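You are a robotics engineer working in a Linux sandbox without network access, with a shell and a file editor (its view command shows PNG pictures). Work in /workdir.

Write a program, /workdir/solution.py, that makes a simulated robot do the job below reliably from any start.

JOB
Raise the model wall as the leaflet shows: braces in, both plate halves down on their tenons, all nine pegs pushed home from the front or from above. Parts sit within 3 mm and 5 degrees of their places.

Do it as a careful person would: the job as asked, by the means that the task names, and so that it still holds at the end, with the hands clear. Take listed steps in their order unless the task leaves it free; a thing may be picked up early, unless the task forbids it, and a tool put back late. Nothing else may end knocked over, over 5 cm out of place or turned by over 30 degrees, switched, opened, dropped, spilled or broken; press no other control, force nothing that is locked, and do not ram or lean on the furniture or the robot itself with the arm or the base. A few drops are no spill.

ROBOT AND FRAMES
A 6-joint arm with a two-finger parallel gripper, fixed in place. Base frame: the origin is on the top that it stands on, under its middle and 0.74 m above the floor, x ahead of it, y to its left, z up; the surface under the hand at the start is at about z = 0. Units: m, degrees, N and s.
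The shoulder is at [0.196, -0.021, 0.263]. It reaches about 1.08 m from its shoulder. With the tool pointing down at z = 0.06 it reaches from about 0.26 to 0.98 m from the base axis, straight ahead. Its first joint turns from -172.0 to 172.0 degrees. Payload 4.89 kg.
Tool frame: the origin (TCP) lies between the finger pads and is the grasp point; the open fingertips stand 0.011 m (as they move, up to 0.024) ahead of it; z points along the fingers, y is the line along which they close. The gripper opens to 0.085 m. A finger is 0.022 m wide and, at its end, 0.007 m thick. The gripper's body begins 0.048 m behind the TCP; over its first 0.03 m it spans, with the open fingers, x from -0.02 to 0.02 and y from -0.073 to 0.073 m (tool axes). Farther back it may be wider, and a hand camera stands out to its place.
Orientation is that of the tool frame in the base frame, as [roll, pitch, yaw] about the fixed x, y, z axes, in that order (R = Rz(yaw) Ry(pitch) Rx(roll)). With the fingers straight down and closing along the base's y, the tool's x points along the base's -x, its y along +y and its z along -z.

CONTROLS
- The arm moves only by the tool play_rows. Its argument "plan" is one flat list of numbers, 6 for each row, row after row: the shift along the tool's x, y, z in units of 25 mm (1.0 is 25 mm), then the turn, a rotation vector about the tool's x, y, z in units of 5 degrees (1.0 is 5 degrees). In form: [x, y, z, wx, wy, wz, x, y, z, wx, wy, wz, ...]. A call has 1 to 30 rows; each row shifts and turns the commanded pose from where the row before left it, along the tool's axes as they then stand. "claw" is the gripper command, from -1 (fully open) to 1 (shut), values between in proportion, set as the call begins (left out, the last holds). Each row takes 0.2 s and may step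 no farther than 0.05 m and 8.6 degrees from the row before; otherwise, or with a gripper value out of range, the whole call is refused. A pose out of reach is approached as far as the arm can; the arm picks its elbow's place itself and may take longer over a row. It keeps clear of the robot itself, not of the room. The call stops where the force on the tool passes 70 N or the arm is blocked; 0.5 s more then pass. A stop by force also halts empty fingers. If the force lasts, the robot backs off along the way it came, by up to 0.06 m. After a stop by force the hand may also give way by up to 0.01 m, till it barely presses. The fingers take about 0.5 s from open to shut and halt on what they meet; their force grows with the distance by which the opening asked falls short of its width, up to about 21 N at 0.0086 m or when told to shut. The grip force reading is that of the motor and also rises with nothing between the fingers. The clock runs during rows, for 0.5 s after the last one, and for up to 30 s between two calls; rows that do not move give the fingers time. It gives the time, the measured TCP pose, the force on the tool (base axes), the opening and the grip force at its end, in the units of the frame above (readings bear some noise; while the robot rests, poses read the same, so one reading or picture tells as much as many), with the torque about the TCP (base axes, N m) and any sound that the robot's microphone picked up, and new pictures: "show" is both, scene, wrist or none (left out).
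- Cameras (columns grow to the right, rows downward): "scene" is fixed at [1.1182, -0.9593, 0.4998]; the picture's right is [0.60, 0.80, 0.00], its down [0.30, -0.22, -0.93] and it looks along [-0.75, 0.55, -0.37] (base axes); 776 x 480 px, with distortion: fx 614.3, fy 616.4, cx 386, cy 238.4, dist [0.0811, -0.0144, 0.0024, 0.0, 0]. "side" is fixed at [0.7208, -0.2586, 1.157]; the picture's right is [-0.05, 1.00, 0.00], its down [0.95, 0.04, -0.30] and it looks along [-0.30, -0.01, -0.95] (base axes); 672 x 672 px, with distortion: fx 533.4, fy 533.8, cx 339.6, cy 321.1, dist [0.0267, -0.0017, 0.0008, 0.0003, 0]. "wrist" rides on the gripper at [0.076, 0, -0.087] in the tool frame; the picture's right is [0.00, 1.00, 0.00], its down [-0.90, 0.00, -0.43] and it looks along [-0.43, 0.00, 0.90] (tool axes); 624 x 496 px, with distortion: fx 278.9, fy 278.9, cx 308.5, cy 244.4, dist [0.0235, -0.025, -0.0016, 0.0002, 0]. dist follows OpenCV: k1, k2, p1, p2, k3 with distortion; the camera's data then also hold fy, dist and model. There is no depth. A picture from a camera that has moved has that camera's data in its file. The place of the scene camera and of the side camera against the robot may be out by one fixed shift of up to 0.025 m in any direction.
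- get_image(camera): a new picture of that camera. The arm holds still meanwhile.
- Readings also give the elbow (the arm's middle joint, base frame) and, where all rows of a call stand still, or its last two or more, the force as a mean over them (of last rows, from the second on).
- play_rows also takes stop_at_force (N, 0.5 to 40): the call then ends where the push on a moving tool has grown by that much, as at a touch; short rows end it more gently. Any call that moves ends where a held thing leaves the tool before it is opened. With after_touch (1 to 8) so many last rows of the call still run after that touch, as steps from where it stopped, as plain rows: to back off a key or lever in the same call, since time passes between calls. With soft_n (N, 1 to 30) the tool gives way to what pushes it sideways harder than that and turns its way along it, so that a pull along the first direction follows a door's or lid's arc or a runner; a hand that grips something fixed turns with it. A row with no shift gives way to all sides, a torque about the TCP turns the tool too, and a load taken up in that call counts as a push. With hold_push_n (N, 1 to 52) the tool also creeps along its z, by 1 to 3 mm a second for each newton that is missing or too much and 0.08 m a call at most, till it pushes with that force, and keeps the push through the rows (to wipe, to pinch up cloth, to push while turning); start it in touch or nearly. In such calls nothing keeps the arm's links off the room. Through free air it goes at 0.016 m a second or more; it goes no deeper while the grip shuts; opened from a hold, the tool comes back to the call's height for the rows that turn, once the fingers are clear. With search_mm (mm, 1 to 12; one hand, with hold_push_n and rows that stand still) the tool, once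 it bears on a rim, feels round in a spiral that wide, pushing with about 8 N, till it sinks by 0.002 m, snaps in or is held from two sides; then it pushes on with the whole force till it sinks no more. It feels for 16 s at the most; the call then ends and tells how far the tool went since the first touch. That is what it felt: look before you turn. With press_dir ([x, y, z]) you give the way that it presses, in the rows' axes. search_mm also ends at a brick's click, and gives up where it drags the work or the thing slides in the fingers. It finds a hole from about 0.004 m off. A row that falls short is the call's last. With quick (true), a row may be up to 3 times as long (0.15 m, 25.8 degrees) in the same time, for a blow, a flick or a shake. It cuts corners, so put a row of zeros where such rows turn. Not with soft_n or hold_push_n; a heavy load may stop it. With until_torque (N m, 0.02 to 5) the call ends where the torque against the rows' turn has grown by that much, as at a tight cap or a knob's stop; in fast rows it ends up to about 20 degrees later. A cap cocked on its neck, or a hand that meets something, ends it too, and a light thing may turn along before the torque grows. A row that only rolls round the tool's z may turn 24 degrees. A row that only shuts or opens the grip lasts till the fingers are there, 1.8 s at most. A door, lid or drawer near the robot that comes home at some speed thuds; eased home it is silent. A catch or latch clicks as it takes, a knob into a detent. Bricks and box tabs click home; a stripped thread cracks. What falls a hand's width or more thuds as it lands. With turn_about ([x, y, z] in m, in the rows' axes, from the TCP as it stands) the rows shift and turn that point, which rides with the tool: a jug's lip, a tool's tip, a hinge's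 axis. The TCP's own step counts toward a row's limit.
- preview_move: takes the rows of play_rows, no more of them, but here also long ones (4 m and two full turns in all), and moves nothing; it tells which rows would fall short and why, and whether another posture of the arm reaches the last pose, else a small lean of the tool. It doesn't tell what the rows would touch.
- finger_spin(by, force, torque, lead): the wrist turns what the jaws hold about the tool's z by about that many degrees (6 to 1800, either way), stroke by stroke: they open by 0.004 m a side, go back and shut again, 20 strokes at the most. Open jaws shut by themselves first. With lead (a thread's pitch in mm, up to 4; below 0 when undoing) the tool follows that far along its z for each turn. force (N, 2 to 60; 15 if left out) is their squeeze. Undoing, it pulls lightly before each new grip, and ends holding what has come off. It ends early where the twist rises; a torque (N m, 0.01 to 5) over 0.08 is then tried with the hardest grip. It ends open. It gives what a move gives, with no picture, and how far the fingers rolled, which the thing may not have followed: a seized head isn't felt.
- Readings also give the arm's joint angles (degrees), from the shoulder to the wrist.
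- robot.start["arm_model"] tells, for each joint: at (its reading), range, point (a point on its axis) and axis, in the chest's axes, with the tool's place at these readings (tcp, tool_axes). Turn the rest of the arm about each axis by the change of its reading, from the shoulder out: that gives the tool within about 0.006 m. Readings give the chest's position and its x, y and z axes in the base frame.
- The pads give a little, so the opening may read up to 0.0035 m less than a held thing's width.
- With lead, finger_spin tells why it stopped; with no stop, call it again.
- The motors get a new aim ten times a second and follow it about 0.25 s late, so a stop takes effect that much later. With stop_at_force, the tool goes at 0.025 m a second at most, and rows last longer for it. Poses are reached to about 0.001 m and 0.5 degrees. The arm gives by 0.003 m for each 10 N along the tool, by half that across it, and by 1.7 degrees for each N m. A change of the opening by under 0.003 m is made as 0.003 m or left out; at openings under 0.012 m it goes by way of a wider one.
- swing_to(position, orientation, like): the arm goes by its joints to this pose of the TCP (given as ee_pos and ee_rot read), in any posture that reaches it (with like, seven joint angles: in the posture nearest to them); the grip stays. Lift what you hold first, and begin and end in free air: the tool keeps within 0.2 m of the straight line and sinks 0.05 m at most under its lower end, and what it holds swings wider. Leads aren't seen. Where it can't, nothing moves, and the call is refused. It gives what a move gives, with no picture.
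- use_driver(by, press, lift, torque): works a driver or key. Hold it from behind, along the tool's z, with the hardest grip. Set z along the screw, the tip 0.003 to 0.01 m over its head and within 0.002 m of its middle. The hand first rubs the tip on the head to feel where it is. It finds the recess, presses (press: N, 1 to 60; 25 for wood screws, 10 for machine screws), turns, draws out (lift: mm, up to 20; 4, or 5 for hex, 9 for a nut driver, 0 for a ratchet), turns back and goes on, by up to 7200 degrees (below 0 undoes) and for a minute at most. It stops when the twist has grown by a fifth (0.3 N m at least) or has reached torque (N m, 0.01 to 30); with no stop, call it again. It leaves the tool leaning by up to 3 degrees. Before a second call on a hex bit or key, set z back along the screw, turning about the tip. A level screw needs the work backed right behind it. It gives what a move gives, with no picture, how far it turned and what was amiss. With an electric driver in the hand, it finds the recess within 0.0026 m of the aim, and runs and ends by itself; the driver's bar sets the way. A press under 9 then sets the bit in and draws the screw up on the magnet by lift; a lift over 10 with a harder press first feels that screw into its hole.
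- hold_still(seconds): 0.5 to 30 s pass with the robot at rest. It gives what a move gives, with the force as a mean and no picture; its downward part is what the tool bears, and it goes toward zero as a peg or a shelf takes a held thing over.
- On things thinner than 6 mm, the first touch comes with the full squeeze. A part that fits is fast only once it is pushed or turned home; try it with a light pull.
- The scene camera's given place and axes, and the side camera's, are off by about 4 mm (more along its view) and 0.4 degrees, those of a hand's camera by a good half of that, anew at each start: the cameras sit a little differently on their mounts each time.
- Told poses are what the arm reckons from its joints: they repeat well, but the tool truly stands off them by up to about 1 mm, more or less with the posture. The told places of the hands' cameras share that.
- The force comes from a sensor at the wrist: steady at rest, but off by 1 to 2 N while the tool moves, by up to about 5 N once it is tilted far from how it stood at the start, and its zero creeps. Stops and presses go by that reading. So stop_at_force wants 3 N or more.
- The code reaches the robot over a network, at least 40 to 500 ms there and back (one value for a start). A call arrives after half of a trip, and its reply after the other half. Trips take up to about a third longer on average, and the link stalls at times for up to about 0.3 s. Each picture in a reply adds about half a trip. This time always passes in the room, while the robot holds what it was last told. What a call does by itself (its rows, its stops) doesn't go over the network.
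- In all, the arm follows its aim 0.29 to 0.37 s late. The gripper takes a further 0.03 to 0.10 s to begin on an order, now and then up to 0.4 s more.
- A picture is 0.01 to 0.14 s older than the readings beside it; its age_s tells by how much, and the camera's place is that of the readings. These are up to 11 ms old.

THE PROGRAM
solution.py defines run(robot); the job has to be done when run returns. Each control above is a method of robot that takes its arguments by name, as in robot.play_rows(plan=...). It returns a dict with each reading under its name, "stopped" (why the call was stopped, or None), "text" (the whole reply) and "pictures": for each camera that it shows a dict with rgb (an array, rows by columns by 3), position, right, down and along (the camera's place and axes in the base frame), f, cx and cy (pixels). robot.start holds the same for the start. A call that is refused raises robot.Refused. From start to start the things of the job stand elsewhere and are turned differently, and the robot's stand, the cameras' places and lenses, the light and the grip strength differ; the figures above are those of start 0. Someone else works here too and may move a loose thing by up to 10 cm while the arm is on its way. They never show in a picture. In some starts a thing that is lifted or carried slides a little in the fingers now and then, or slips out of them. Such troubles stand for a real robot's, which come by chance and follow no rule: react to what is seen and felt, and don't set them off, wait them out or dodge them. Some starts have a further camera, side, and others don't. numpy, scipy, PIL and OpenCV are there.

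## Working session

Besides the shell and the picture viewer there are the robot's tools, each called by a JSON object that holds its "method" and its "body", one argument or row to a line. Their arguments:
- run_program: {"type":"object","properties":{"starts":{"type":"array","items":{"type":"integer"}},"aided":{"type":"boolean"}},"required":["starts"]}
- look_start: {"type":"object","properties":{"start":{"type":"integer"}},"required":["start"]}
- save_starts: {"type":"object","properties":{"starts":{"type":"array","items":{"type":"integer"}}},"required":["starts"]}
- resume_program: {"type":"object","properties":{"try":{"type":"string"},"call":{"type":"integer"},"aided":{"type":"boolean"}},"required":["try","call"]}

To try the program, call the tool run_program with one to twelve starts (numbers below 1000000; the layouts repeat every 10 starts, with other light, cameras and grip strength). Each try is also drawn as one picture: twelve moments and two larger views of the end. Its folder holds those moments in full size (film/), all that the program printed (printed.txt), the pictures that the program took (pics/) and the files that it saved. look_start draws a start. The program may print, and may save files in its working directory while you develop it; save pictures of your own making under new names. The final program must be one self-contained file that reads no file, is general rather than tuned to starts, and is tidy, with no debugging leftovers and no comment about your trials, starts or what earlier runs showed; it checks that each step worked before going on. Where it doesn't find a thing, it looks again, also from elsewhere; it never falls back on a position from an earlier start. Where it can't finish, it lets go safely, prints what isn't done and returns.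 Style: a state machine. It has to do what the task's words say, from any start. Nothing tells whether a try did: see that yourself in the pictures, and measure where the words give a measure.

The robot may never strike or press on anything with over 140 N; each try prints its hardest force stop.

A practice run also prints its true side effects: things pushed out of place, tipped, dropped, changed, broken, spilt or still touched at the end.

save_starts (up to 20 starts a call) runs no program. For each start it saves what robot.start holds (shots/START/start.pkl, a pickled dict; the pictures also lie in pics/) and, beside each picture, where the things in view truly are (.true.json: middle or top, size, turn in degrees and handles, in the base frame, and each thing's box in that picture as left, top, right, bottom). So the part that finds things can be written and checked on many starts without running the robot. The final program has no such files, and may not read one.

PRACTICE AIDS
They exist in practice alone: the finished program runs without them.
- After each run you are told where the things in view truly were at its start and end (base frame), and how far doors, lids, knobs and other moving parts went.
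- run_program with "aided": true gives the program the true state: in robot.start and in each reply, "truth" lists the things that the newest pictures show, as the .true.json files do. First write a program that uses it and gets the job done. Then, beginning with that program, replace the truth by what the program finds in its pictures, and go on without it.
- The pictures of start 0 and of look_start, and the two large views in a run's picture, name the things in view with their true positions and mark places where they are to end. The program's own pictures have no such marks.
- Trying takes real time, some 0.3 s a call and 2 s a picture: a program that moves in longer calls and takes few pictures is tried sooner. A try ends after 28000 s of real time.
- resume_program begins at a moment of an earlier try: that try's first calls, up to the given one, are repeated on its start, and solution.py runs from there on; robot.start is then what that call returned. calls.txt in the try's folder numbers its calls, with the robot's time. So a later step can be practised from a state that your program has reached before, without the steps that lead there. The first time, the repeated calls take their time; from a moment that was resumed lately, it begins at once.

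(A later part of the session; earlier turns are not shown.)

```bash
cd /workdir; cat src/80_bench.py
```

```text
# ---------------------------------------------------------------- looking about and getting about

KIT = {BLOCK: 1, UPPER: 1, LOWER: 1, POST: 3, BRACE: 4, PEG: 9}
# How far a part can sit off the wall's own pose, about the points that lead it in (mm, degrees).
PLAY = {POST: (0.4, 0.4, 0.4, 0.8, 0.8, 0.3), BRACE: (0.7, 0.7, 0.7, 1.5, 1.5, 1.5), PEG: (0.4, 0.4, 0.4, 1, 1, 1),
        LOWER: (1, 1, 1, 0.6, 0.4, 0.4), UPPER: (1, 1, 1, 0.6, 0.4, 0.4)}
# From the best to the least: how far a load keeps from anything, from the bench's edges (more when it is high), and from over the sill.
CARRYING = [(0.02, 0.085, 0.06), (0.02, 0.055, 0.08), (0.02, 0.02, 0.06), (0.02, 0.02, -1), (0.008, 0, -1), (0.012, -1, -1)]


class Bench:
    """The arm in the room: it travels, looks, and keeps the room's things up to date."""

    def __init__(self, robot):
        self.arm = Arm(robot)
        self.room = Room(self.arm.kinematics)
        self.sill = self.wall = None
        self.built = {}  # Each thing in the wall, and its pose in the wall's frame.
        self.stocked = []  # The pegs that stand in their block.

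    # ---- getting about

    def route(self, goal):
        """A clear route; a load stays over the bench, and off the wall, if it can."""
        arm, load = self.arm, self.room.held

        def margins(tools):
            points = np.array([apply(inverse(self.wall) @ tool, load.centre) for tool in tools])
            return np.array([min(bench_margin(point) - 0.3 * point[2] for point in points), SILL.distance(points * (1, 1, 0)).min()])

        def keeping(wanted):
            return lambda tools: not load or (margins(tools) > np.minimum(wanted, margins([arm.aim, goal]) - 0.02)).all()

        for room, *kept in CARRYING if load else [(0.02,), (0.008,)]:
            for route in itertools.islice(self.room.routes(arm.aim, goal, arm.opening, room, keeping(kept)), 8):
                if arm.can_follow(route):
                    return route
        return None

    def travel(self, goal):
        """Goes to the goal by a clear route and takes a picture there."""
        poses = self.route(goal)
        if poses is None:
            raise Trouble("no clear route")
        return self.arm.look(poses)

    def viewpoints(self, target, distance, sight, heading):
        """Poses of the tool that show the target, with their cost.

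        The camera should look along sight, with its picture's bottom towards heading (None: any way).
        """
        kinematics = self.arm.kinematics
        here = kinematics.joints(self.arm.reply)
        outward = unit((target - kinematics.base) * (1, 1, 0))
        upright = axes(sight, (outward if heading is None else heading) - 0.3 * EZ)
        leans = [(0, 0)] + [(size, way) for size in (12, 25, 40) for way in range(0, 360, 60)]
        for (size, way), roll, farther in itertools.product(leans, (0, 20, -20, 45, -45, 90, -90, 135, -135), (1, 1.25, 1.7)):
            frame = pose(target, upright) @ turn(leaning(EX, EY, way), size) @ turn(EZ, roll - 90)
            tool = frame @ shift(z=-distance * farther) @ turn(EX, -14) @ inverse(self.arm.camera.mount)
            q = kinematics.solve(tool)
            if q is not None and kinematics.slack(q) > 8:
                yield size / 12 + abs(roll) / (200 if heading is None else 25) + 8 * (farther - 1) + np.abs(q - here).max(), tool

    def view(self, target, distance, sight=-EZ, heading=None):
        """A picture of the target from the best place that the arm can get to."""
        options = sorted(self.viewpoints(target, distance, unit(sight), heading), key=lambda option: option[0])
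        clear = (tool for _, tool in options if self.room.clearance(tool, self.arm.opening, self.room.held) > 0.025)
        for tool in itertools.islice(clear, 6):
            poses = self.route(tool)
            if poses is not None:
                return self.arm.look(poses)
        raise Trouble("no place to look from")

    def wall_views(self, *requests):
        """Such pictures, with target, distance, sight and heading in the wall's frame; those that can't be had are left out."""
        wall, views = self.sill.pose, []
        for point, distance, sight, heading in requests:
            with contextlib.suppress(Trouble):
                views.append(self.view(apply(wall, np.array(point)), distance, wall[:3, :3] @ sight,
                                       None if heading is None else wall[:3, :3] @ heading))
        return views

    def place_views(self, place, aside=0.0):
        """A picture across the way in, which shows how deep a part sits."""
        sight = 0.45 * EY - EZ if place.way[1] else EY - 0.45 * EZ
        return self.wall_views((apply(place.seat, place.shape.centre), 0.2, sight + aside * EX, -EY))

    def sweep(self):
        return self.wall_views(*[((x, -0.05, 0), 0.48, -EZ, -EY) for x in (0.4, 0.12, -0.16, -0.44)])

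    # ---- what stands and lies about

    def find_sill(self, distance):
        arm, base = self.arm, self.arm.kinematics.base
        arm.play(line(arm.aim, moved(arm.aim, max(0.0, 0.42 - arm.aim[2, 3]) * EZ), 0.04), claw=-1.0)
        for bearing in (-20, 20, -55, 55, 0, -85, 90):
            target = base * (1, 1, 0) + 0.4 * leaning(EX, EY, bearing)
            view = self.view(target, distance, heading=unit(target - base))
            found = Finder([view], [], pose(target), (-0.45, 0.45, -0.45, 0.45), 5 * MM).find(SILL)
            if found and view.sees(apply(found[0].pose, SILL.outline), ()).mean() > 0.8:
                self.sill = found[0]
                self.room.things = [self.sill]
                self.room.fixtures[1:] = [Thing(LEAFLET, self.sill.pose)]
                return
        raise Trouble("the sill is nowhere to be seen")

    def calibrate(self):
        """Finds where the camera truly sits, from views of the sill from all sides."""
        stations = [(-0.12, EX * 0.6, -EX), (-0.1, EY * 0.7, -EY), (-0.08, -EX * 0.6, EX), (0.0, -EY * 0.3, -EY), (0.1, EY * 0.5, -EX)]
        views = self.wall_views(*[((x, 0, 0.04), 0.26, slant - EZ, heading) for x, slant, heading in stations])
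        told = self.arm.camera.mount
        if len(views) < 3 or calibrate(self.sill, views).support < 0.6:
            self.arm.camera.mount = told
            raise Trouble("the sill doesn't look as it should")
        return views

    def survey(self, distance):
        """Finds the sill from this distance, calibrates the camera and finds the loose parts."""
        self.find_sill(distance)
        near, far = self.calibrate(), self.sweep()
        self.built = {self.sill: pose()}
        finder = Finder(far, self.room.things, self.sill.pose, BENCH)
        for shape in 2 * list(KIT):  # Twice, as what has been found no longer distracts from the rest.
            if shape is not PEG and shape in self.missing():
                found = finder.find(shape, self.missing().count(shape))
                finder.pass_over(found)
                self.room.things += found
        guesses = [Guess([thing], pose(thing.centre), (2, 2, 1.5, 0.3, 0.3, 1)) for thing in self.room.things]
        refine(guesses, near + far, self.room.things, farthest=0.7, play=0.3 * MM, free_mount=True)
        self.wall = self.sill.pose
        self.stock_pegs(far, 0.0)

    def loose(self, shape=None):
        return [t for t in self.room.things if t not in self.built and not t.held and shape in (None, t.shape)]

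    def missing(self):
        """A shape for each thing of the kit that isn't accounted for."""
        return [shape for shape in KIT for _ in range(KIT[shape] - sum(thing.shape is shape for thing in self.room.things))]

    def forget(self, thing):
        for gone in [thing] + (self.stocked if thing.shape is BLOCK else []):
            self.room.things.remove(gone)
            self.built.pop(gone, None)
        self.stocked = [peg for peg in self.stocked if peg in self.room.things]
        if self.room.held is thing:
            self.room.held = None

    def standing(self, peg, views):
        """How clearly the views show a peg in its hole of the block."""
        guess = self.fit([Thing(PEG, peg.pose)], views, peg.pose, (0.5, 0.5, 0.5, 0.5, 0.5, 0.5), farthest=0.7)
        return guess.support * min(guess.samples / 70, 1)

    def free_holes(self):
        """The poses that a peg would have in the block's empty holes."""
        holes = itertools.product((-BLOCK_PITCH, 0, BLOCK_PITCH), (-BLOCK_PITCH, 0, BLOCK_PITCH), [BLOCK_TOP])
        poses = [block.pose @ pose(np.array(hole) * MM) for hole in holes for block in self.loose(BLOCK)]
        return [T for T in poses if not any(overlap(Thing(PEG, T), peg, 0.0) for peg in self.loose(PEG))]

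    def stock_pegs(self, views, least):
        """Puts the missing pegs down to those holes of the block where they show best, if they show this clearly."""
        shown = {peg: self.standing(peg, views) for peg in (Thing(PEG, hole) for hole in self.free_holes())}
        found = [peg for peg in sorted(shown, key=shown.get, reverse=True)[:self.missing().count(PEG)] if shown[peg] >= least]
        self.stocked += found
        self.room.things += found

    def review(self, views):
        """Brings the larger loose things that these views show up to date, and forgets those that are gone."""
        for thing in self.loose():
            others = [other for other in self.room.things if other is not thing]
            showing = [view for view in views if view.sees(apply(thing.pose, thing.shape.outline), others).mean() > 0.6]
            if showing and thing.shape is not PEG and not self.still_there(thing, [max(showing, key=lambda view: view.worth(thing))], 0.7):
                self.forget(thing)

    def finder(self, views, shape, point, reach):
        """A finder for the bench around a point of the wall's frame."""
        extent = np.clip(np.repeat(point[:2], 2) + reach * np.array([-1, 1, -1, 1]), np.repeat(BENCH[::2], 2), np.repeat(BENCH[1::2], 2))
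        return (PegFinder if shape is PEG else Finder)(views, self.room.things, self.wall, extent)

    def look_into(self, hint):
        """Looks closely at what may be a missing thing, and takes it up if it is."""
        point, shape = apply(inverse(self.wall), hint.centre), hint.shape
        sights = (-EZ, 0.3 * EX - 0.2 * np.sign(point[1]) * EY - EZ)
        views = self.wall_views(*[(point, max(0.22, 2.2 * shape.radius), sight, None) for sight in sights])
        found = self.finder(views, shape, point, 2 * shape.radius + 0.03).find(shape, fallen=True) if views else []
        for thing in found:
            thing.pose = flat(thing) if shape is PEG and thing.centre[2] < 10 * MM else thing.pose
        self.room.things += found
        if found and shape is BLOCK:
            self.stock_pegs(views, 0.4)

    def lookouts(self, spot, bearing):
        """Views for a search, each lot with the middle and the reach of its patch. With a bearing, all the bench is seen from near by."""
        if spot is not None:
            spot = np.clip(apply(inverse(self.wall), spot), (BENCH[0], BENCH[2], 0), (BENCH[1], BENCH[3], 0))
            yield self.wall_views((spot, 0.4, -EZ, None)), spot, 0.3
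        for block in self.loose(BLOCK) if PEG in self.missing() else ():
            point = apply(inverse(self.wall), block.centre)
            yield self.wall_views(*[(point, 0.25, slant * EX - EZ, None) for slant in (0.3, -0.3)]), point, 0.16
        if self.missing():
            yield self.sweep(), np.zeros(3), 1.0
        patches = [np.array([x, y, 0]) for y in (-0.13, 0.13) for x in np.linspace(-0.48, 0.48, 6)] if bearing is not None else []
        for point in sorted(patches, key=lambda point: 0 if spot is None else np.linalg.norm(point - spot)):
            if self.missing():
                yield self.wall_views((point, 0.3, 0.25 * leaning(EX, EY, bearing) - 2.5 * point[1] * EY - EZ, None)), point, 0.25

    def search(self, spot, bearing):
        """Looks for what is missing: around the spot, at the block, and over the whole bench."""
        for views, point, reach in self.lookouts(spot, bearing):
            self.review(views)
            if views and PEG in self.missing():
                self.stock_pegs(views, 0.6)
            for shape in KIT:
                if views and shape in self.missing():
                    for hint in self.finder(views, shape, point, reach).find(shape, 3, fallen=True, least=0.45):
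                        if shape in self.missing() and self.room.gap(hint.centre[None], self.room.fixtures) > 0:
                            self.look_into(hint)

    # ---- measuring

    def fit(self, things, views, frame, spread, farthest=0.35):
        if not views:
            raise Trouble("no place to look from")
        guess = Guess(things, frame, spread)
        scan(guess, views, self.room.things, farthest + 0.1)
        refine([guess], views, self.room.things, farthest)
        return guess

    def still_there(self, thing, views, farthest=0.35):
        """Measures a loose thing anew; false if the views don't show it near its known pose."""
        together = self.loose(BLOCK) + self.stocked if thing.shape is BLOCK else [thing]
        guess = self.fit(together, views, pose(thing.centre), (2.5, 2.5, 1.5, 0.2, 0.2, min(4, 0.15 / thing.shape.radius)), farthest)
        there = guess.support >= (0.45 if thing.shape is PEG else 0.6)
        if not there:
            guess.set(np.zeros(6))
        return there

    def fit_load(self, view):
        """Measures how the held part sits between the pads, where it may have slid or swung."""
        load, pads = self.room.held, shift(z=fingertip(view.opening) - 10 * MM)
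        support, found = 0.0, load.pose
        for play in (1.5, 4, 9):
            guess = self.fit([load], [view], pads, (play, 0.5, play, 0.5, play, 0.5))
            if guess.support > support + 0.07 and guess.samples > 36:
                support, found = guess.support, load.pose
            guess.set(np.zeros(6))
            if support > 0.75:
                break
        if support < 0.55:
            raise Trouble("the part doesn't sit in the fingers as it should")
        load.pose = found

    def fit_wall(self, views, place):
        """Places all that is built as the arm now reckons it near this place."""
        for thing, seat in self.built.items():
            thing.pose = self.wall @ seat
        standing = [thing for thing in self.built if thing is not place.part]
        if self.fit(standing, views, self.wall @ pose(place.tips.mean(0)), (1.5, 2, 1.5, 0.15, 0.15, 0.15)).support < 0.4:
            raise Amiss("the wall doesn't look as it should")

    def fit_seated(self, place, views, travel=0.0):
        """Measures a part in its place, where its depth is in doubt by about this travel (mm); tells how clearly it shows."""
        spread = np.array(PLAY[place.shape], float) + travel * np.append(np.abs(place.way), [0, 0, 0])
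        return self.fit([place.part], views, self.sill.pose @ pose(place.tips.mean(0)), spread).support

    def fit_hosts(self, views, place):
        for host in place.hosts:
            if self.fit_seated(host, views) < 0.45:
                raise Amiss(f"{host.name} doesn't show where it belongs")

    def fit_joint(self, views, place):
        """Measures the wall and then, unless there are several, the part that takes this place's part."""
        self.fit_wall(views, place)
        if len(place.hosts) == 1:
            self.fit_hosts(views, place)

    def remember(self, part):
        self.built[part] = inverse(self.sill.pose) @ part.pose

    def seat(self, place):
        """The pose of a place's seat as its hosts now stand."""
        back = inverse(self.sill.pose)
        points = place.tips + 18 * MM * EZ * (len(place.hosts) > 1)
        offsets = np.array([apply(back @ host.part.pose @ inverse(host.seat), point) - point
                            for host, point in zip(place.hosts, points)] or [np.zeros(3)])
        if len(offsets) == 1:
            return self.sill.pose @ pose(offsets[0]) @ place.seat
        slope, offset = np.polyfit(points[:, 0], offsets[:, 1], 1)
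        middle = (offsets[:, 0].min() + offsets[:, 0].max()) / 2
        return self.sill.pose @ shift(middle, offset) @ turn(EZ, slope / DEG) @ place.seat
```

```bash
cd /workdir; cat src/65_plan.py
```

```text
# ---------------------------------------------------------------- the leaflet's steps and the grips

class Place:
    """A part's seat in the wall's frame, the way in and its length, the points that lead, and the places that take it.

    For a peg, draw is the direction in which the tenon's hole lies off the plate's until the peg draws them together.
    """

    CLEAR = 3.2 * MM

    def __init__(self, name, shape, seat, way, travel, tips, hosts=(), draw=np.zeros(3)):
        self.name, self.shape, self.seat, self.hosts, self.draw = name, shape, seat, hosts, draw
        self.way, self.travel, self.tips = way, travel * MM, np.array(tips) * MM
        self.part, self.home, self.failures = None, False, 0

    def mouth(self, tool, wall):
        """The tool's pose just before the joint, given its pose at the seat."""
        return moved(tool, -(self.travel + self.CLEAR) * wall[:3, :3] @ self.way)

    def stations(self, tool, wall):
        """The poses on the way there; the joint is measured from the first and the last."""
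        mouth, way = self.mouth(tool, wall), wall[:3, :3] @ self.way
        if self.shape is BRACE:
            return [mouth @ shift(z=-0.05), mouth]
        if self.shape in PLATES:
            return [moved(mouth, -0.025 * way - 0.078 * wall[:3, 1]), moved(mouth, -0.015 * way), mouth]
        if self.shape is PEG:
            return [moved(mouth, -0.035 * way), moved(mouth, -0.02 * way)]
        return [moved(mouth, -0.025 * way), mouth]


def leaflet():
    """The leaflet's steps, each a list of places."""
    shoulder = SILL_TOP + POST_HEIGHT
    posts = [Place(f"the {name} post", POST, shift(x * MM, 0, SILL_TOP * MM), -EZ, 26, [(x, 0, SILL_TOP - 26)])
             for name, x in zip(("left", "middle", "right"), POSTS_X)]
    braces, draws = [], {}
    for number, (k, side) in enumerate(((0, 1), (1, -1), (1, 1), (2, -1)), 1):
        centre = np.array([POSTS_X[k] + side * (POST_WIDTH + BRACE_RUN) / 2, 0, shoulder - BRACE_RUN / 2]) * MM
        seat = pose(centre, axes(side * EY, side * EX + EZ))
        braces.append(Place(f"brace {number}", BRACE, seat, -side * EX, 18.8, [(POSTS_X[k], 0, shoulder - BRACE_RUN)], [posts[k]]))
        draws[POSTS_X[k] + side * (POST_WIDTH // 2 + BRACE_RUN)] = unit(side * EX - EZ)
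    lower = Place("the lower plate half", LOWER, shift(z=shoulder * MM), -EZ, 21, [(x, 0, shoulder) for x in LOWER_HOLES_X],
                  [posts[0], braces[0], braces[1], posts[1]])
    upper = Place("the upper plate half", UPPER, shift(z=shoulder * MM), -EZ, 24, [(x, 0, shoulder) for x in UPPER_HOLES_X],
                  [braces[2], braces[3], posts[2]])
    holes = [(upper, (s * LAP_PEG_X, 0, PLATE_HEIGHT), EZ) for s in (-1, 1)]
    holes += [(plate, (x, -HALF_DEPTH, PEG_HOLE_Z), -EY) for plate, row in ((lower, LOWER_HOLES_X), (upper, UPPER_HOLES_X)) for x in row]
    pegs = []
    for number, (plate, mouth, out) in enumerate(holes, 1):
        mouth = mouth + shoulder * EZ
        pegs.append(Place(f"peg {number}", PEG, pose(mouth * MM, axes(out, EX)), -out, PEG_SHANK, [mouth - PEG_SHANK * out],
                          [plate], draws.get(mouth[0], np.zeros(3))))
    return [posts, braces, [lower], [upper], pegs[:2], pegs[2:]]


class Grip:
    """The tool's pose in a part's frame, the width held, and how much less it is liked than the best.

    With a roll, the hand leans sideways to take the part, which then turns to lie flat on the pads.
    """

    def __init__(self, centre, z, x, depth, width, cost, roll=0):
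        self.width, self.cost = width * MM, cost
        middle, back = pose(np.array(centre) * MM, axes(z, x)), shift(z=depth * MM - fingertip(self.width))
        self.pose, self.taking = middle @ back, middle @ turn(EX, roll) @ back


def leaning(z, towards, degrees):
    return np.cos(degrees * DEG) * np.array(z) + np.sin(degrees * DEG) * np.array(towards)


def post_grips():
    for side, lean, height in itertools.product((EX, -EX, EY, -EY), (45, 37, 53, 30, 60, 22), (70, 55, 90, 110)):
        # No deeper than keeps the post's edge off the fingers' links.
        depth = min(10, 45 - (20 if side[0] else 22) / np.cos(lean * DEG) - 13 * np.tan(lean * DEG))
        yield Grip((0, 0, height), leaning(-side, -EZ, lean), -EZ, depth, 44 if side[0] else 40,
                   abs(lean - 42) / 15 + abs(height - 70) / 15 + max(0, -depth) / 12)


def brace_grips():
    for face, end, along, roll in itertools.product((1, -1), (1, -1), (0, 6, -6, 12, -12), (0, 7, -7, 14, -14)):
        yield Grip((along, 0, 0), -face * EZ, end * EX, 6.5 - abs(roll) * 0.28, 21, abs(along) / 12 + abs(roll) / 5, roll)


def plate_grips(balance):
    for end, offset, lean in itertools.product((1, -1), (0, -12, 12, -25, 25), (0, 15, -15, 30, -30)):
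        # Only the lap shows the camera how far a plate has slid along.
        blind = end * balance > 0 or end * lean < 0
        yield Grip((balance + offset, 0, PLATE_HEIGHT), leaning(-EZ, EX, lean), end * EX, 30, 44,
                   abs(offset) / 8 + abs(lean) / 30 + 3 * blind)


def peg_grips():
    """Along the peg for one that stands, and across its head for one that lies."""
    for angle in range(0, 360, 45):
        side = leaning(EX, EY, angle)
        for lean, cost in ((0, 0), (-12, 0.3), (-24, 1), (-33, 2), (12, 2), (24, 4)):
            yield Grip((0, 0, 10), leaning(-EZ, side, lean), side, 6.5 - abs(lean) / 9, 13, cost)
        for lean, roll in itertools.product((-90, -105, -75, -60, 90, 105, 75, 60), (0, 8, -8, 15, -15)):
            along, across = np.cos(lean * DEG), abs(np.sin(lean * DEG))
            depth = (5 - 11 * abs(along + 0.085) - 0.26 * abs(roll)) / across
            yield Grip((0, 0, 10 - 10 * along), leaning(-EZ, side, lean), leaning(side, EZ, lean), depth, 13,
                       5 + (lean > 0) + abs(roll) / 8 + abs(along), roll)


def stray_peg_grips():
    """By the shank or by both ends, for a peg whose head lies too close to something."""
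    for angle, end in itertools.product(range(0, 360, 45), (1, -1)):
        side = leaning(EX, EY, angle)
        for lean in (0, 15, -15, 30, -30):
            yield Grip((0, 0, -20), leaning(side, EZ, lean - 5), end * EZ, 3 - abs(lean) / 5.2, 6.6, 7 + abs(lean) / 15)
        for aside, lean in itertools.product((0, 6, -6), (0, 15, -15)):
            across = np.cross(EZ, side)
            yield Grip(aside * across - 13 * EZ, leaning(side, across, lean), end * across, 1.5 - abs(lean) / 5, 62,
                       8 + abs(aside) / 6 + abs(lean) / 10)


def turning_grips(shape, length, sides):
    """Grips that only serve to lay a part down anew: for each side that it may lie on, the depth and the width."""
    offsets = (0,) if shape is BRACE else (0, 25, -25)
    for (side, depth, width), end, lean, along in itertools.product(sides, (1, -1), (0, 20, -20), offsets):
        yield Grip(MIDDLES[shape] + along * length, leaning(side, length, lean), end * length, depth, width, (abs(lean) + abs(along)) / 15)


BALANCE = {LOWER: -119, UPPER: 128}
MIDDLES = {POST: 70 * EZ, BRACE: 0 * EZ, PEG: 4 * EZ, **{plate: x * EX + 24 * EZ for plate, x in BALANCE.items()}}
GRIPS = {POST: list(post_grips()), BRACE: list(brace_grips()), PEG: list(peg_grips()),
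         **{plate: list(plate_grips(x)) for plate, x in BALANCE.items()}}
TURNING_GRIPS = {POST: list(turning_grips(POST, EZ, [(EX, 0, 44), (-EX, 0, 44), (EY, 0, 40), (-EY, 0, 40)])),
                 BRACE: list(turning_grips(BRACE, EX, [(EY, -4, 18), (-EY, -4, 18)])), PEG: list(stray_peg_grips()),
                 **{plate: list(turning_grips(plate, EX, [(EY, 0, 48), (-EY, 0, 48), (EZ, -2, 44)])) for plate in PLATES}}
SYMMETRIES = {POST: [np.eye(4), turn(EZ, 180)], BRACE: [np.eye(4), turn(EY, 180)], LOWER: [np.eye(4)], UPPER: [np.eye(4)],
              PEG: [turn(EZ, angle) for angle in range(0, 360, 45)]}

JAW_ROOMS = {14 * MM: 0, 9 * MM: 0.4, 5.5 * MM: 1.2}  # How much wider than a part the jaws may open, and the cost.
BERTHS = list(itertools.product((-0.1, 0.05, -0.25, 0.2, -0.4, 0.35), (-0.2, -0.14)))  # Where to lay parts (the wall's frame).
SHOVE_STEP = 0.01
LAP_OPENING = 66 * MM
STOCK_DEPTH = 22 * MM  # How far a peg is put into the block; it drops the rest.


def middle(part):
    return apply(part.pose, MIDDLES[part.shape] * MM)


def slides(part, contact, step):
    """How far a part has moved on the bench after each step of a fingertip that sticks to it."""
    motion, drag = np.eye(4), 0.55 * part.shape.radius
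    while True:
        pivot = apply(motion, middle(part))
        lever = np.cross(EZ, apply(motion, contact) - pivot) / drag
        slide = np.linalg.solve(np.eye(3) + np.outer(lever, lever), step)
        motion = pose(slide) @ about(pivot, EZ, lever @ slide / drag / DEG) @ motion
        yield motion


class Handling:
    """One way to bring a part to a place or, with a berth, to another pose on the bench or in a hole of the block."""

    def __init__(self, place, part, grip, opening, cost, symmetry=np.eye(4), berth=None, hole=None):
        self.place, self.part, self.grip, self.opening = place, part, grip, opening
        self.cost, self.symmetry, self.berth, self.hole = cost, symmetry, berth, hole


class Shove:
    """A push on a part by the shut fingertips: the tool's pose before it, and its shift."""

    def __init__(self, part, tool, stroke, cost):
        self.part, self.tool, self.stroke, self.cost = part, tool, stroke, cost


class Planner:
    """Chooses which part goes where next, and how it is held. Misses are extra costs for grips that have failed."""

    def __init__(self, room, wall, misses):
        self.room, self.wall, self.misses = room, wall, misses

    def difficulty(self, poses, opening, part):
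        """A cost for working at these poses: infinite if one is blocked, and high if they are cramped."""
        cost, kinematics = 0.0, self.room.kinematics
        for tool in poses:
            clearance = self.room.clearance(tool, opening, ignore=[part])
            if clearance < 1 * MM:
                return np.inf
            slack = kinematics.slack(kinematics.solve(tool))
            cost = max(cost, max(0, 1 - clearance / (8 * MM)) + 4 * max(0, 1 - slack / 12) ** 2 + 0.6 * max(0, 1 - slack / 30))
        return cost

    def uncovered(self, part):
        """Whether the part can go straight up."""
        others = [thing for thing in self.room.things if thing is not part and thing.shape is not BLOCK]
        load = Thing(part.shape, part.pose, held=True)
        return all(self.room.load_gap(shift(z=up * MM), load, others) > -1.5 * MM for up in (8, 20, 40, 60))

    def picking(self, part, grip):
        """The cost of taking the part by this grip, and how far to open for it."""
        tool = part.pose @ grip.taking
        options = [(np.inf, 0.0)]
        upright = tool[2, 2] < -0.4 and (part.shape is not PEG or abs(tool[2, 1]) < 0.3)
        if part.lowest > 0.08 or upright and lowest_of_hand(tool, grip.width) > part.lowest + 0.5 * MM:
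            for room, cost in JAW_ROOMS.items():
                opening = grip.width + room
                if cost < min(options)[0] and self.room.hand_gap(tool, opening, [part]) > 0.5 * MM:
                    options.append((cost + self.difficulty([tool, tool @ shift(z=-0.06), moved(tool, 0.06 * EZ)], opening, part), opening))
        return min(options)

    def placing(self, place, part, tool_in_part, width):
        tool = self.wall @ place.seat @ tool_in_part
        last = moved(tool, -4 * MM * (place.shape is PEG) * self.wall[:3, :3] @ place.way)
        way_in = [last, place.mouth(tool, self.wall), place.stations(tool, self.wall)[0]]
        cost = self.difficulty(way_in + [last @ shift(z=-0.05)], width + 7 * MM, part)
        load = Thing(place.shape, inverse(tool_in_part), held=True)
        return cost if cost < np.inf and min(self.room.load_room(T, load) for T in way_in) > 0.012 else np.inf

    def best(self, place, parts):
        """The best way to bring one of these parts to the place, or None."""
        best, bound, placings = None, np.inf, {}
        for grip, part in itertools.product(sorted(GRIPS[place.shape], key=lambda g: g.cost), parts):
            cost = grip.cost + self.misses[grip]
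            picking, opening = self.picking(part, grip) if cost < bound else (np.inf, 0)
            cost += picking
            for symmetry in SYMMETRIES[place.shape][:1 if part is place.part else None]:
                if cost < bound:
                    key = (np.round(symmetry @ grip.pose, 4) + 0.0).tobytes()
                    if key not in placings:
                        placings[key] = self.placing(place, part, symmetry @ grip.pose, grip.width)
                    if cost + placings[key] < bound:
                        bound = cost + placings[key]
                        best = Handling(place, part, grip, opening, bound, symmetry)
        return best

    def first(self, places, parts):
        """The handling to begin with so that the other parts can still be fetched and set."""
        known = {}

        def outlook(places, parts):
            if not places or not parts:
                return 0.0, None
            if (places, parts) not in known:
                options = [(1e4, None)]
                for place, part in itertools.product(places, parts):
                    handling = self.best(place, [part])
                    if handling:
                        lying, part.pose = part.pose, self.wall @ place.seat
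                        options.append((handling.cost ** 2 + outlook(places - {place}, parts - {part})[0] * 0.99, handling))
                        part.pose = lying
                known[places, parts] = min(options, key=lambda option: option[0])
            return known[places, parts]

        return outlook(frozenset(places), frozenset(parts))[1]

    def rests(self, part, sides):
        """Poses in which the part could lie clear of all else, with one of these sides down."""
        others = [thing for thing in self.room.things if thing is not part]
        for (x, y), yaw, side in itertools.product(BERTHS, range(0, 360, 30), sides):
            rest = shift(x, y) @ turn(EZ, yaw) @ resting(part.shape, nearest_side(part.shape, side))
            on_bench = bench_margin(apply(rest, part.shape.corners)) > 0.03
            if on_bench and self.room.gap(apply(self.wall @ rest, part.shape.outline), others) > 0.03:
                yield self.wall @ rest

    def laying(self, part, hold, width, rest):
        """The cost of letting the part go so that it comes to this rest, and its pose when it is let go.

        Where the hand would have to lie on the bench, the part is left on its edge to tip over.
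        """
        tool, berth, opening = rest @ hold, rest, width + 9 * MM
        for tilt in (32, 37, 42) if abs(tool[2, 2]) < 0.3 else ():
            berth = about(apply(rest, part.shape.centre), np.cross((rest @ hold)[:3, 2], -EZ), tilt) @ rest
            tool = berth @ hold
            if lowest_of_hand(tool, opening) > Thing(part.shape, berth).lowest - 1 * MM:
                break
        if tool[2, 2] > -0.4:
            return np.inf, None
        lift = EZ * max(-Thing(part.shape, berth).lowest, 1.5 * MM - lowest_of_hand(tool, opening))
        tool = moved(tool, lift)
        return self.difficulty([tool, tool @ shift(z=-0.06), moved(tool, 0.06 * EZ)], opening, part), moved(berth, lift)

    def berths(self, held):
        """Poses in which a held part may be let go."""
        hold = inverse(held.pose)
        for rest in self.rests(held, [hold[:3, 2]]):
            cost, berth = self.laying(held, hold, 44 * MM, rest)
            if cost < 1:
                yield berth

    def takes(self, place, part):
        """The ways to pick a part up, wherever it is to go."""
        for grip in GRIPS[part.shape] + TURNING_GRIPS[part.shape]:
            cost, opening = self.picking(part, grip)
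            if cost < np.inf:
                yield Handling(place, part, grip, opening, grip.cost + self.misses[grip] + cost)

    def restocking(self, place, part, holes):
        """A way to stand a stray peg in one of these holes of the block, or None."""
        def options():
            for take in sorted((take for take in self.takes(place, part) if take.grip in GRIPS[PEG]), key=lambda take: take.cost)[:8]:
                for hole, symmetry in itertools.product(holes, SYMMETRIES[PEG]):
                    berth = hole @ symmetry @ shift(z=PEG_SHANK * MM - STOCK_DEPTH)
                    tool = berth @ take.grip.pose
                    cost = self.difficulty([tool, tool @ shift(z=-0.05), moved(tool, 0.045 * EZ)], take.grip.width + 9 * MM, part)
                    if cost < np.inf:
                        yield Handling(place, part, take.grip, take.opening, take.cost + cost, berth=berth, hole=hole)

        return min(itertools.islice(options(), 150), key=lambda option: option.cost, default=None)

    def pinching(self):
        """The tool's pose for pinching the lap from above, or None."""
        top = self.wall @ shift(z=(SILL_TOP + POST_HEIGHT + PLATE_HEIGHT) * MM)
        grips = [Grip((0, 0, 0), leaning(-EZ, EX, lean), end * EX, 36, 44, abs(lean) / 20) for lean in (0, 20, -20) for end in (1, -1)]
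        costs = [grip.cost + self.difficulty([top @ grip.pose, top @ grip.pose @ shift(z=-0.06)], LAP_OPENING, None) for grip in grips]
        return top @ grips[np.argmin(costs)].pose if min(costs) < np.inf else None

    def restaging(self, place, part):
        """A way to lay a part down anew so that it can then be brought to the place, or None."""
        takes = sorted(self.takes(place, part), key=lambda take: take.cost)[:6]
        # A plate that lies upside down is turned over in two goes.
        halfway = part.shape in PLATES and part.pose[2, 2] < -0.5
        sides = [EY, -EY] if halfway else {BRACE: [-EZ, EZ], LOWER: [-EZ], UPPER: [-EZ]}.get(part.shape, [-part.pose[2, :3]])

        def options():
            for rest in self.rests(part, sides):
                layings = [(*self.laying(part, take.grip.pose, take.grip.width, rest), take) for take in takes]
                cost, berth, take = min(layings, key=lambda laying: laying[0] + laying[2].cost)
                lying, part.pose = part.pose, rest
                onward = cost < np.inf and (take if halfway else self.best(place, [part]))
                part.pose = lying
                if onward:
                    yield Handling(place, part, take.grip, take.opening, take.cost + cost + onward.cost, berth=berth)

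        return min(itertools.islice(options(), 10), key=lambda option: option.cost, default=None) if takes else None

    def pushers(self, part, contact, way, distance):
        """The ways to push a part this far, from behind a point in it."""
        across = np.cross(EZ, way)
        leans = [(0, 0)] + list(itertools.product((20, 40, 55), range(0, 360, 45)))
        for (lean, bearing), roll in itertools.product(leans, range(0, 360, 45 if part.shape is PEG else 90)):
            pointing = leaning(-EZ, leaning(way, across, bearing), lean)
            tool = pose(contact, axes(pointing, leaning(way, across, roll))) @ shift(z=-fingertip(0))
            if self.room.kinematics.solve(tool) is None:
                continue
            tool = moved(tool, (max(part.lowest + 2.5 * MM, contact[2] - 6 * MM) - lowest_of_hand(tool, 0)) * EZ)
            while (gap := self.room.hand_gap(tool, 0, [part])) < 3 * MM:
                tool = moved(tool, -(4 * MM - gap) * way)
            stroke = (distance + gap) * way
            stops = [tool @ shift(z=-0.06), tool, moved(tool, stroke), moved(tool, stroke) @ shift(z=-0.06)]
            cost = self.difficulty(stops[1:2] + path(stops, 0.025) + stops[:1], 0, part)
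            if cost < np.inf:
                yield Shove(part, tool, stroke, cost + abs(lean) / 40)

    def freeing(self, place, part, contact, way):
        """How far a part has to be pushed at this point till it can be picked up, or None. A peg slides along what it meets."""
        lying, others = part.pose, [thing for thing in self.room.things + self.room.fixtures if thing is not part]
        outline = MIDDLES[PEG][None] * MM if part.shape is PEG else part.shape.outline

        def room(motion):
            points = apply(motion @ lying, outline)
            return np.array([self.room.gap(points, others), bench_margin(apply(inverse(self.wall), points))])

        least, freed = np.minimum(room(np.eye(4)), (0, 0.03)) - 4 * MM, []
        for count, motion in enumerate(slides(part, contact, SHOVE_STEP * way), 1):
            if count > 18 or len(freed) == 3 or (room(motion) < least).any():
                break
            part.pose = motion @ flat(part)
            if count > 2 and self.room.gap(apply(part.pose, part.shape.outline), others) > -4 * MM and any(self.takes(place, part)):
                freed.append(count * SHOVE_STEP)
            part.pose = lying
        return max(freed, default=None)

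    def shoving(self, place, part, rng):
        """A push after which a part could be picked up, or None. Chance varies it, as parts go astray when pushed."""
        length = unit(part.pose[:3, part.shape.half.argmax()] * (1, 1, 0) + 1e-6 * EX)
        pushes = [(0, 0), (180, 0), *itertools.product((90, -90, 65, -65, 115, -115), (0, 0.4, -0.4, 0.8, -0.8))]
        options = []
        for angle, along in itertools.product(range(0, 360, 15), [0]) if part.shape is PEG else pushes:
            way = leaning(length, np.cross(EZ, length), angle)
            contact = middle(part) + along * part.shape.half.max() * length
            distance = any(self.pushers(part, contact, way, 0.02)) and self.freeing(place, part, contact, way)
            for shove in itertools.islice(self.pushers(part, contact, way, distance), 4) if distance else ():
                options.append((shove.cost + 10 * distance + abs(along) + 0.5 * (angle % 90 > 0) + rng.uniform(), shove))
        return min(options, key=lambda option: option[0], default=(0, None))[1]
```

```bash
cd /workdir; sed -n 30,110p runs/042_start308/calls.txt | tr '\n' ';'; echo; ls runs/042_start308/pics | grep png | head -60 | tr '\n' ' '; cat dev/trace.py; cat dev/hooks.py; cat dev/faults.py
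```

```text
30 85.2 s play_rows;31 86.8 s play_rows;32 87.2 s preview_move;33 90.5 s play_rows;34 96.4 s preview_move;35 102.0 s play_rows;36 102.5 s preview_move;37 105.4 s play_rows;38 105.9 s preview_move;39 108.8 s play_rows;40 109.3 s preview_move;41 112.2 s play_rows;42 115.1 s preview_move;43 122.1 s play_rows;44 123.6 s play_rows;45 124.1 s preview_move;46 126.2 s play_rows;47 134.0 s preview_move;48 140.3 s play_rows;49 140.8 s preview_move;50 142.5 s play_rows;51 153.9 s preview_move;52 158.9 s play_rows;53 159.4 s preview_move;54 161.5 s play_rows;55 164.2 s preview_move;56 166.4 s play_rows;57 166.8 s preview_move;58 169.0 s play_rows;59 171.9 s preview_move;60 176.1 s play_rows;61 176.5 s preview_move;62 178.7 s play_rows;63 184.6 s preview_move;64 190.6 s play_rows;65 191.1 s preview_move;66 193.2 s play_rows;67 195.4 s preview_move;68 199.0 s play_rows;69 199.5 s preview_move;70 201.6 s play_rows;71 203.4 s preview_move;72 207.1 s play_rows;73 214.4 s preview_move;74 217.3 s play_rows;75 217.8 s preview_move;76 219.9 s play_rows;77 223.7 s preview_move;78 225.9 s play_rows;79 226.4 s preview_move;80 228.6 s play_rows;81 229.8 s preview_move;82 232.0 s play_rows;83 232.4 s preview_move;84 234.6 s play_rows;85 235.9 s preview_move;86 238.6 s play_rows;87 239.1 s preview_move;88 241.3 s play_rows;89 243.1 s preview_move;90 245.8 s play_rows;91 247.1 s preview_move;92 248.8 s play_rows;93 249.3 s preview_move;94 251.5 s play_rows;95 256.7 s preview_move;96 259.0 s play_rows;97 259.5 s preview_move;98 261.3 s play_rows;99 269.3 s preview_move;100 271.8 s play_rows;101 272.3 s preview_move;102 274.5 s play_rows;103 277.2 s preview_move;104 279.8 s play_rows;105 280.2 s preview_move;106 282.4 s play_rows;107 286.3 s preview_move;108 288.9 s play_rows;109 289.4 s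 preview_move;110 291.5 s play_rows;
000_scene.png 000_side.png 000_wrist.png 003_wrist.png 006_wrist.png 009_wrist.png 011_wrist.png 014_wrist.png 017_wrist.png 020_wrist.png 022_wrist.png 025_wrist.png 027_wrist.png 032_wrist.png 038_wrist.png 040_wrist.png 044_wrist.png 048_wrist.png 051_wrist.png 053_wrist.png 056_wrist.png 061_wrist.png 063_wrist.png 066_wrist.png 068_wrist.png 072_wrist.png 074_wrist.png 077_wrist.png 079_wrist.png 081_wrist.png 084_wrist.png 086_wrist.png 089_wrist.png 091_wrist.png 093_wrist.png 096_wrist.png 099_wrist.png 1002_wrist.png 1006_wrist.png 1009_wrist.png 1011_wrist.png 1013_wrist.png 1015_wrist.png 1017_wrist.png 1019_wrist.png 101_wrist.png 1021_wrist.png 1023_wrist.png 1025_wrist.png 1027_wrist.png 1029_wrist.png 1031_wrist.png 1033_wrist.png 1035_wrist.png 1037_wrist.png 103_wrist.png 1040_wrist.png 1045_wrist.png 1048_wrist.png 1053_wrist.png 
# ---- dev trace of the Builder: goes to trace.txt; only setbacks are printed
import builtins, traceback
RESUME = None
REAL_CAP = 4500
_TRACE = []
def print(*a, **k):
    if not _TRACE: _TRACE.append(open('trace.txt', 'w'))
    builtins.print(*a, **k, file=_TRACE[0]); _TRACE[0].flush()
    if str(a[0]).startswith(('Setback', 'Not done', 'The wall', '##')): builtins.print(*a, **k)
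NAMES = {SILL: 'sill', BLOCK: 'block', LOWER: 'lower', UPPER: 'upper', POST: 'post', BRACE: 'brace', PEG: 'peg'}
def r1(x): return np.round(x, 1) + 0.0
BUILDER = []
def inwall(T):
    b = BUILDER[0].bench
    T = inverse(b.wall if b.wall is not None else b.sill.pose if b.sill else np.eye(4)) @ T
    return np.round(np.concatenate([T[:3, 3] / MM, Rotation.from_matrix(T[:3, :3]).as_euler('xyz', degrees=True)])).astype(int)
_fit = Bench.fit
def _tfit(self, things, views, frame, spread, *a, **k):
    g = _fit(self, things, views, frame, spread, *a, **k)
    what = 'wall' if things[0].shape is SILL else NAMES[things[0].shape] + (' held' if things[0].held else '')
    rel = ''
    if len(things) == 1 and things[0] in self.built and what != 'wall':
        rel = str(r1(six(inverse(self.sill.pose @ pose(self.built[things[0]][:3, 3])) @ things[0].pose @ pose(rotation=self.built[things[0]][:3, :3].T))))
    print('    fit', what, 'v%s' % [v.number for v in views], gx(g), rel)
    save_fit('x', views, self.room.things)
    return g
Bench.fit = _tfit
_find = Finder.find
def _tfind(self, shape, *a, **k):
    fit, log = self.fit, {}
    def logged(*a, **k):
        s, t = fit(*a, **k); log[t] = s; return s, t
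    self.fit = logged; t0 = time.time()
    r = _find(self, shape, *a, **k); del self.fit
    print('    find', NAMES[shape], 'v%s' % [v.number for v in self.views], ['%s s%.2f' % (inwall(t.pose), log[t]) for t in r], 'others', r1(100 * np.array(sorted((s for t, s in log.items() if t not in r), reverse=True)[:4])), '%.0fs' % (time.time() - t0))
    save_fit('f', self.views, self.known + r)
    return r
Finder.find = _tfind
_feed = Arm.feed
def _tfeed(self, way, distance, force, *a, **k):
    R = BUILDER[0].bench.wall[:3, :3]; p0, f0 = self.tool[:3, 3], self.force; rows = []
    play = self.play
    def logged(*a, **k):
        s = play(*a, **k); rows.append(((self.tool[:3, 3] - p0) @ way / MM, R.T @ (self.force - f0), s)); return s
    self.play = logged
    try: r = _feed(self, way, distance, force, *a, **k)
    finally:
        del self.play
        last = np.zeros(3); out = []
        for n, (d, f, s) in enumerate(rows):
            if np.linalg.norm(f - last) > 1.5 or s or n == len(rows) - 1: out.append('%.1f:%d,%d,%d%s' % (d, *np.round(f), ' ' + s if s else '')); last = f
        print('    feed %.1f |' % (distance / MM), ' '.join(out))
    return r
Arm.feed = _tfeed
_lacking = Builder.lacking
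def _tlack(self, T):
    r = _lacking(self, T); self.last_lack = r; return r
Builder.lacking = _tlack
_step = Builder.step
def _tstep(self, state):
    if state.__name__ in ('choose', 'search'): checkpoint(self)
    t0 = time.time(); self.last_lack = None; before = self.setbacks; t = self.arm.reply['t']; p0 = self.arm.tool
    print('%s [%s] call %d t %.0f' % (state.__name__, self.place.name if self.place else '', CALLS[0], t))
    r = _step(self, state)
    if self.setbacks > before:
        e = self.trouble
        if not isinstance(e, Trouble): print('## ' + ''.join(traceback.format_exception(e))[-600:])
        print('##   [%s] call %d, %.0f s and %.0f mm into the state, tool %s' % (self.place.name, CALLS[0], self.arm.reply['t'] - t, apart(p0, self.arm.tool)[0] / MM, inwall(self.arm.tool)[:3]))
        self.trouble = type(e)(str(e)) if isinstance(e, Trouble) else Trouble(str(e))
    if self.last_lack is not None: print('    lacking %.1f' % (self.last_lack / MM))
    if state.__name__ == 'choose' and self.job: print('    job', self.job.place.name, inwall(self.job.part.pose), 'cost %.1f' % self.job.cost, 'berth %s' % inwall(self.job.berth) if self.job.berth is not None else '', '%.0fs' % (time.time() - t0))
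    if state.__name__ == 'grasp': print('    width %.1f' % (self.arm.opening / MM))
    return r
Builder.step = _tstep
def run(robot):
    t0 = time.time()
    robot = Counting(robot)
    b = restore(RESUME, robot) if RESUME else Builder(robot)
    BUILDER[:] = [b]
    state = b.choose if RESUME else b.survey
    while state and time.time() - t0 < REAL_CAP: state = b.step(state)
    if state: print('## cut off by the dev cap')
    checkpoint(b)
    print('##', [l for l in b.arm.reply['text'].split('\n') if 'hardest' in l])
    print('## %d calls, %.0f s real, %.0f s cpu, %.0f s robot' % (CALLS[0], time.time() - t0, time.process_time(), b.arm.reply['t']))

# ---- dev hooks
import pickle, time
np.set_printoptions(precision=2, suppress=True, linewidth=200)
LOG = []
TRUTH = [None]
_View_init = View.__init__
def _vi(self, picture, camera, tool, opening):
    _View_init(self, picture, camera, tool, opening)
    self.number = len(LOG); LOG.append(1)
    pickle.dump(dict(picture=picture, tool=tool, mount=camera.mount, opening=opening, truth=TRUTH[0]), open('view%03d.pkl' % self.number, 'wb'))
View.__init__ = _vi
def six(T):
    return np.concatenate([T[:3, 3] / MM, rotvec(T) / DEG])
import io
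CALLS = [0]
VERBOSE = True
class Counting:
    def __init__(s, r): s.r = r; s.start = r.start; s.Refused = r.Refused
    def __getattr__(s, n):
        f = getattr(s.r, n)
        def g(**k):
            CALLS[0] += 1
            r = f(**k)
            if isinstance(r, dict) and r.get('truth'): TRUTH[0] = r['truth']
            if isinstance(r, dict) and (r.get('stopped') or 'out of reach' in r.get('text', '')) and VERBOSE: print('   !', CALLS[0], repr(r.get('stopped'))[:200], r['text'][:130].replace('\n', ' | '), '...', r['text'][-200:].replace('\n', ' | '))
            if n == 'preview_move' and r.get('would fall short') and VERBOSE: print('   ? preview', CALLS[0], r['text'][:300].replace('\n', ' | '))
            return r
        return g
def _registry():
    return [SILL, BLOCK, LOWER, UPPER, POST, BRACE, PEG, STAND, LEAFLET] + [g for s in (POST, BRACE, PEG, LOWER, UPPER) for g in GRIPS[s] + TURNING_GRIPS.get(s, [])]
def checkpoint(obj):
    reg = {id(o): k for k, o in enumerate(_registry())}
    G = globals()
    class P(pickle.Pickler):
        def persistent_id(s, o):
            if isinstance(o, Counting): return 'robot'
            if isinstance(o, type) and G.get(o.__name__) is o and o.__module__ == Thing.__module__: return 'cls:' + o.__name__
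            return reg.get(id(o))
    P(open('state%04d.pkl' % CALLS[0], 'wb')).dump(obj)
def restore(path, robot):
    reg = _registry()
    G = globals()
    class U(pickle.Unpickler):
        def persistent_load(s, k): return robot if k == 'robot' else G[k[4:]] if isinstance(k, str) else reg[k]
    CALLS[0] = int(path[-8:-4])
    return U(open(path, 'rb')).load()
def save_fit(name, views, things):
    reg = _registry()
    pickle.dump(([v.number for v in views], [(reg.index(t.shape), t.pose, t.held) for t in things]), open('fit%03d_%s.pkl' % (views[-1].number, name), 'wb'))
def gx(g): return '%s s%.2f n%d' % ((g.x / np.repeat([MM, DEG], 3)).round(1), g.support, g.samples)

# ---- dev: false alarms, to exercise the recovery
FAULT = dict(rng=None, count=collections.Counter(), reset=set())
FAULT_P = dict(lift=0.04, carry=0.05, present=0.12, back_out=0.35, draw_out=0.3, restock=0.0, check=0.03)
_tstep1 = Builder.step
def _fstep(self, state):
    if FAULT['rng'] is None: FAULT['rng'] = np.random.default_rng(int(self.arm.robot.start['pictures']['wrist']['rgb'].astype(int).sum()))
    rng, name = FAULT['rng'], state.__name__
    def wrapped():
        r = state()
        place = self.place
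        if name == 'check' and place.home and place.name not in FAULT['reset']:
            p = {BRACE: 0.3, POST: 0.1, LOWER: 0.15, UPPER: 0.15, PEG: 0.0}[place.shape]
            if rng.uniform() < p:
                FAULT['reset'].add(place.name); place.home = False; self.presses[place] = 3
                print('## FAULT re-set', place.name)
        if name == 'sight_tenons' and 'tenon' + place.name not in FAULT['reset'] and rng.uniform() < 0.5:
            FAULT['reset'].add('tenon' + place.name)
            host = rng.choice([h for h in place.hosts if h.shape is BRACE]); host.home = False
            print('## FAULT tenon of', host.name)
            return self.choose
        if rng.uniform() < FAULT_P.get(name, 0) and FAULT['count'][name] < 2 and sum(FAULT['count'].values()) < 5:
            FAULT['count'][name] += 1
            raise (Amiss if name == 'check' or name != 'lift' and name != 'draw_out' and rng.uniform() < 0.5 else Trouble)('FAULT')
        return r
    wrapped.__name__ = name
    return _tstep1(self, wrapped)
Builder.step = _fstep
```

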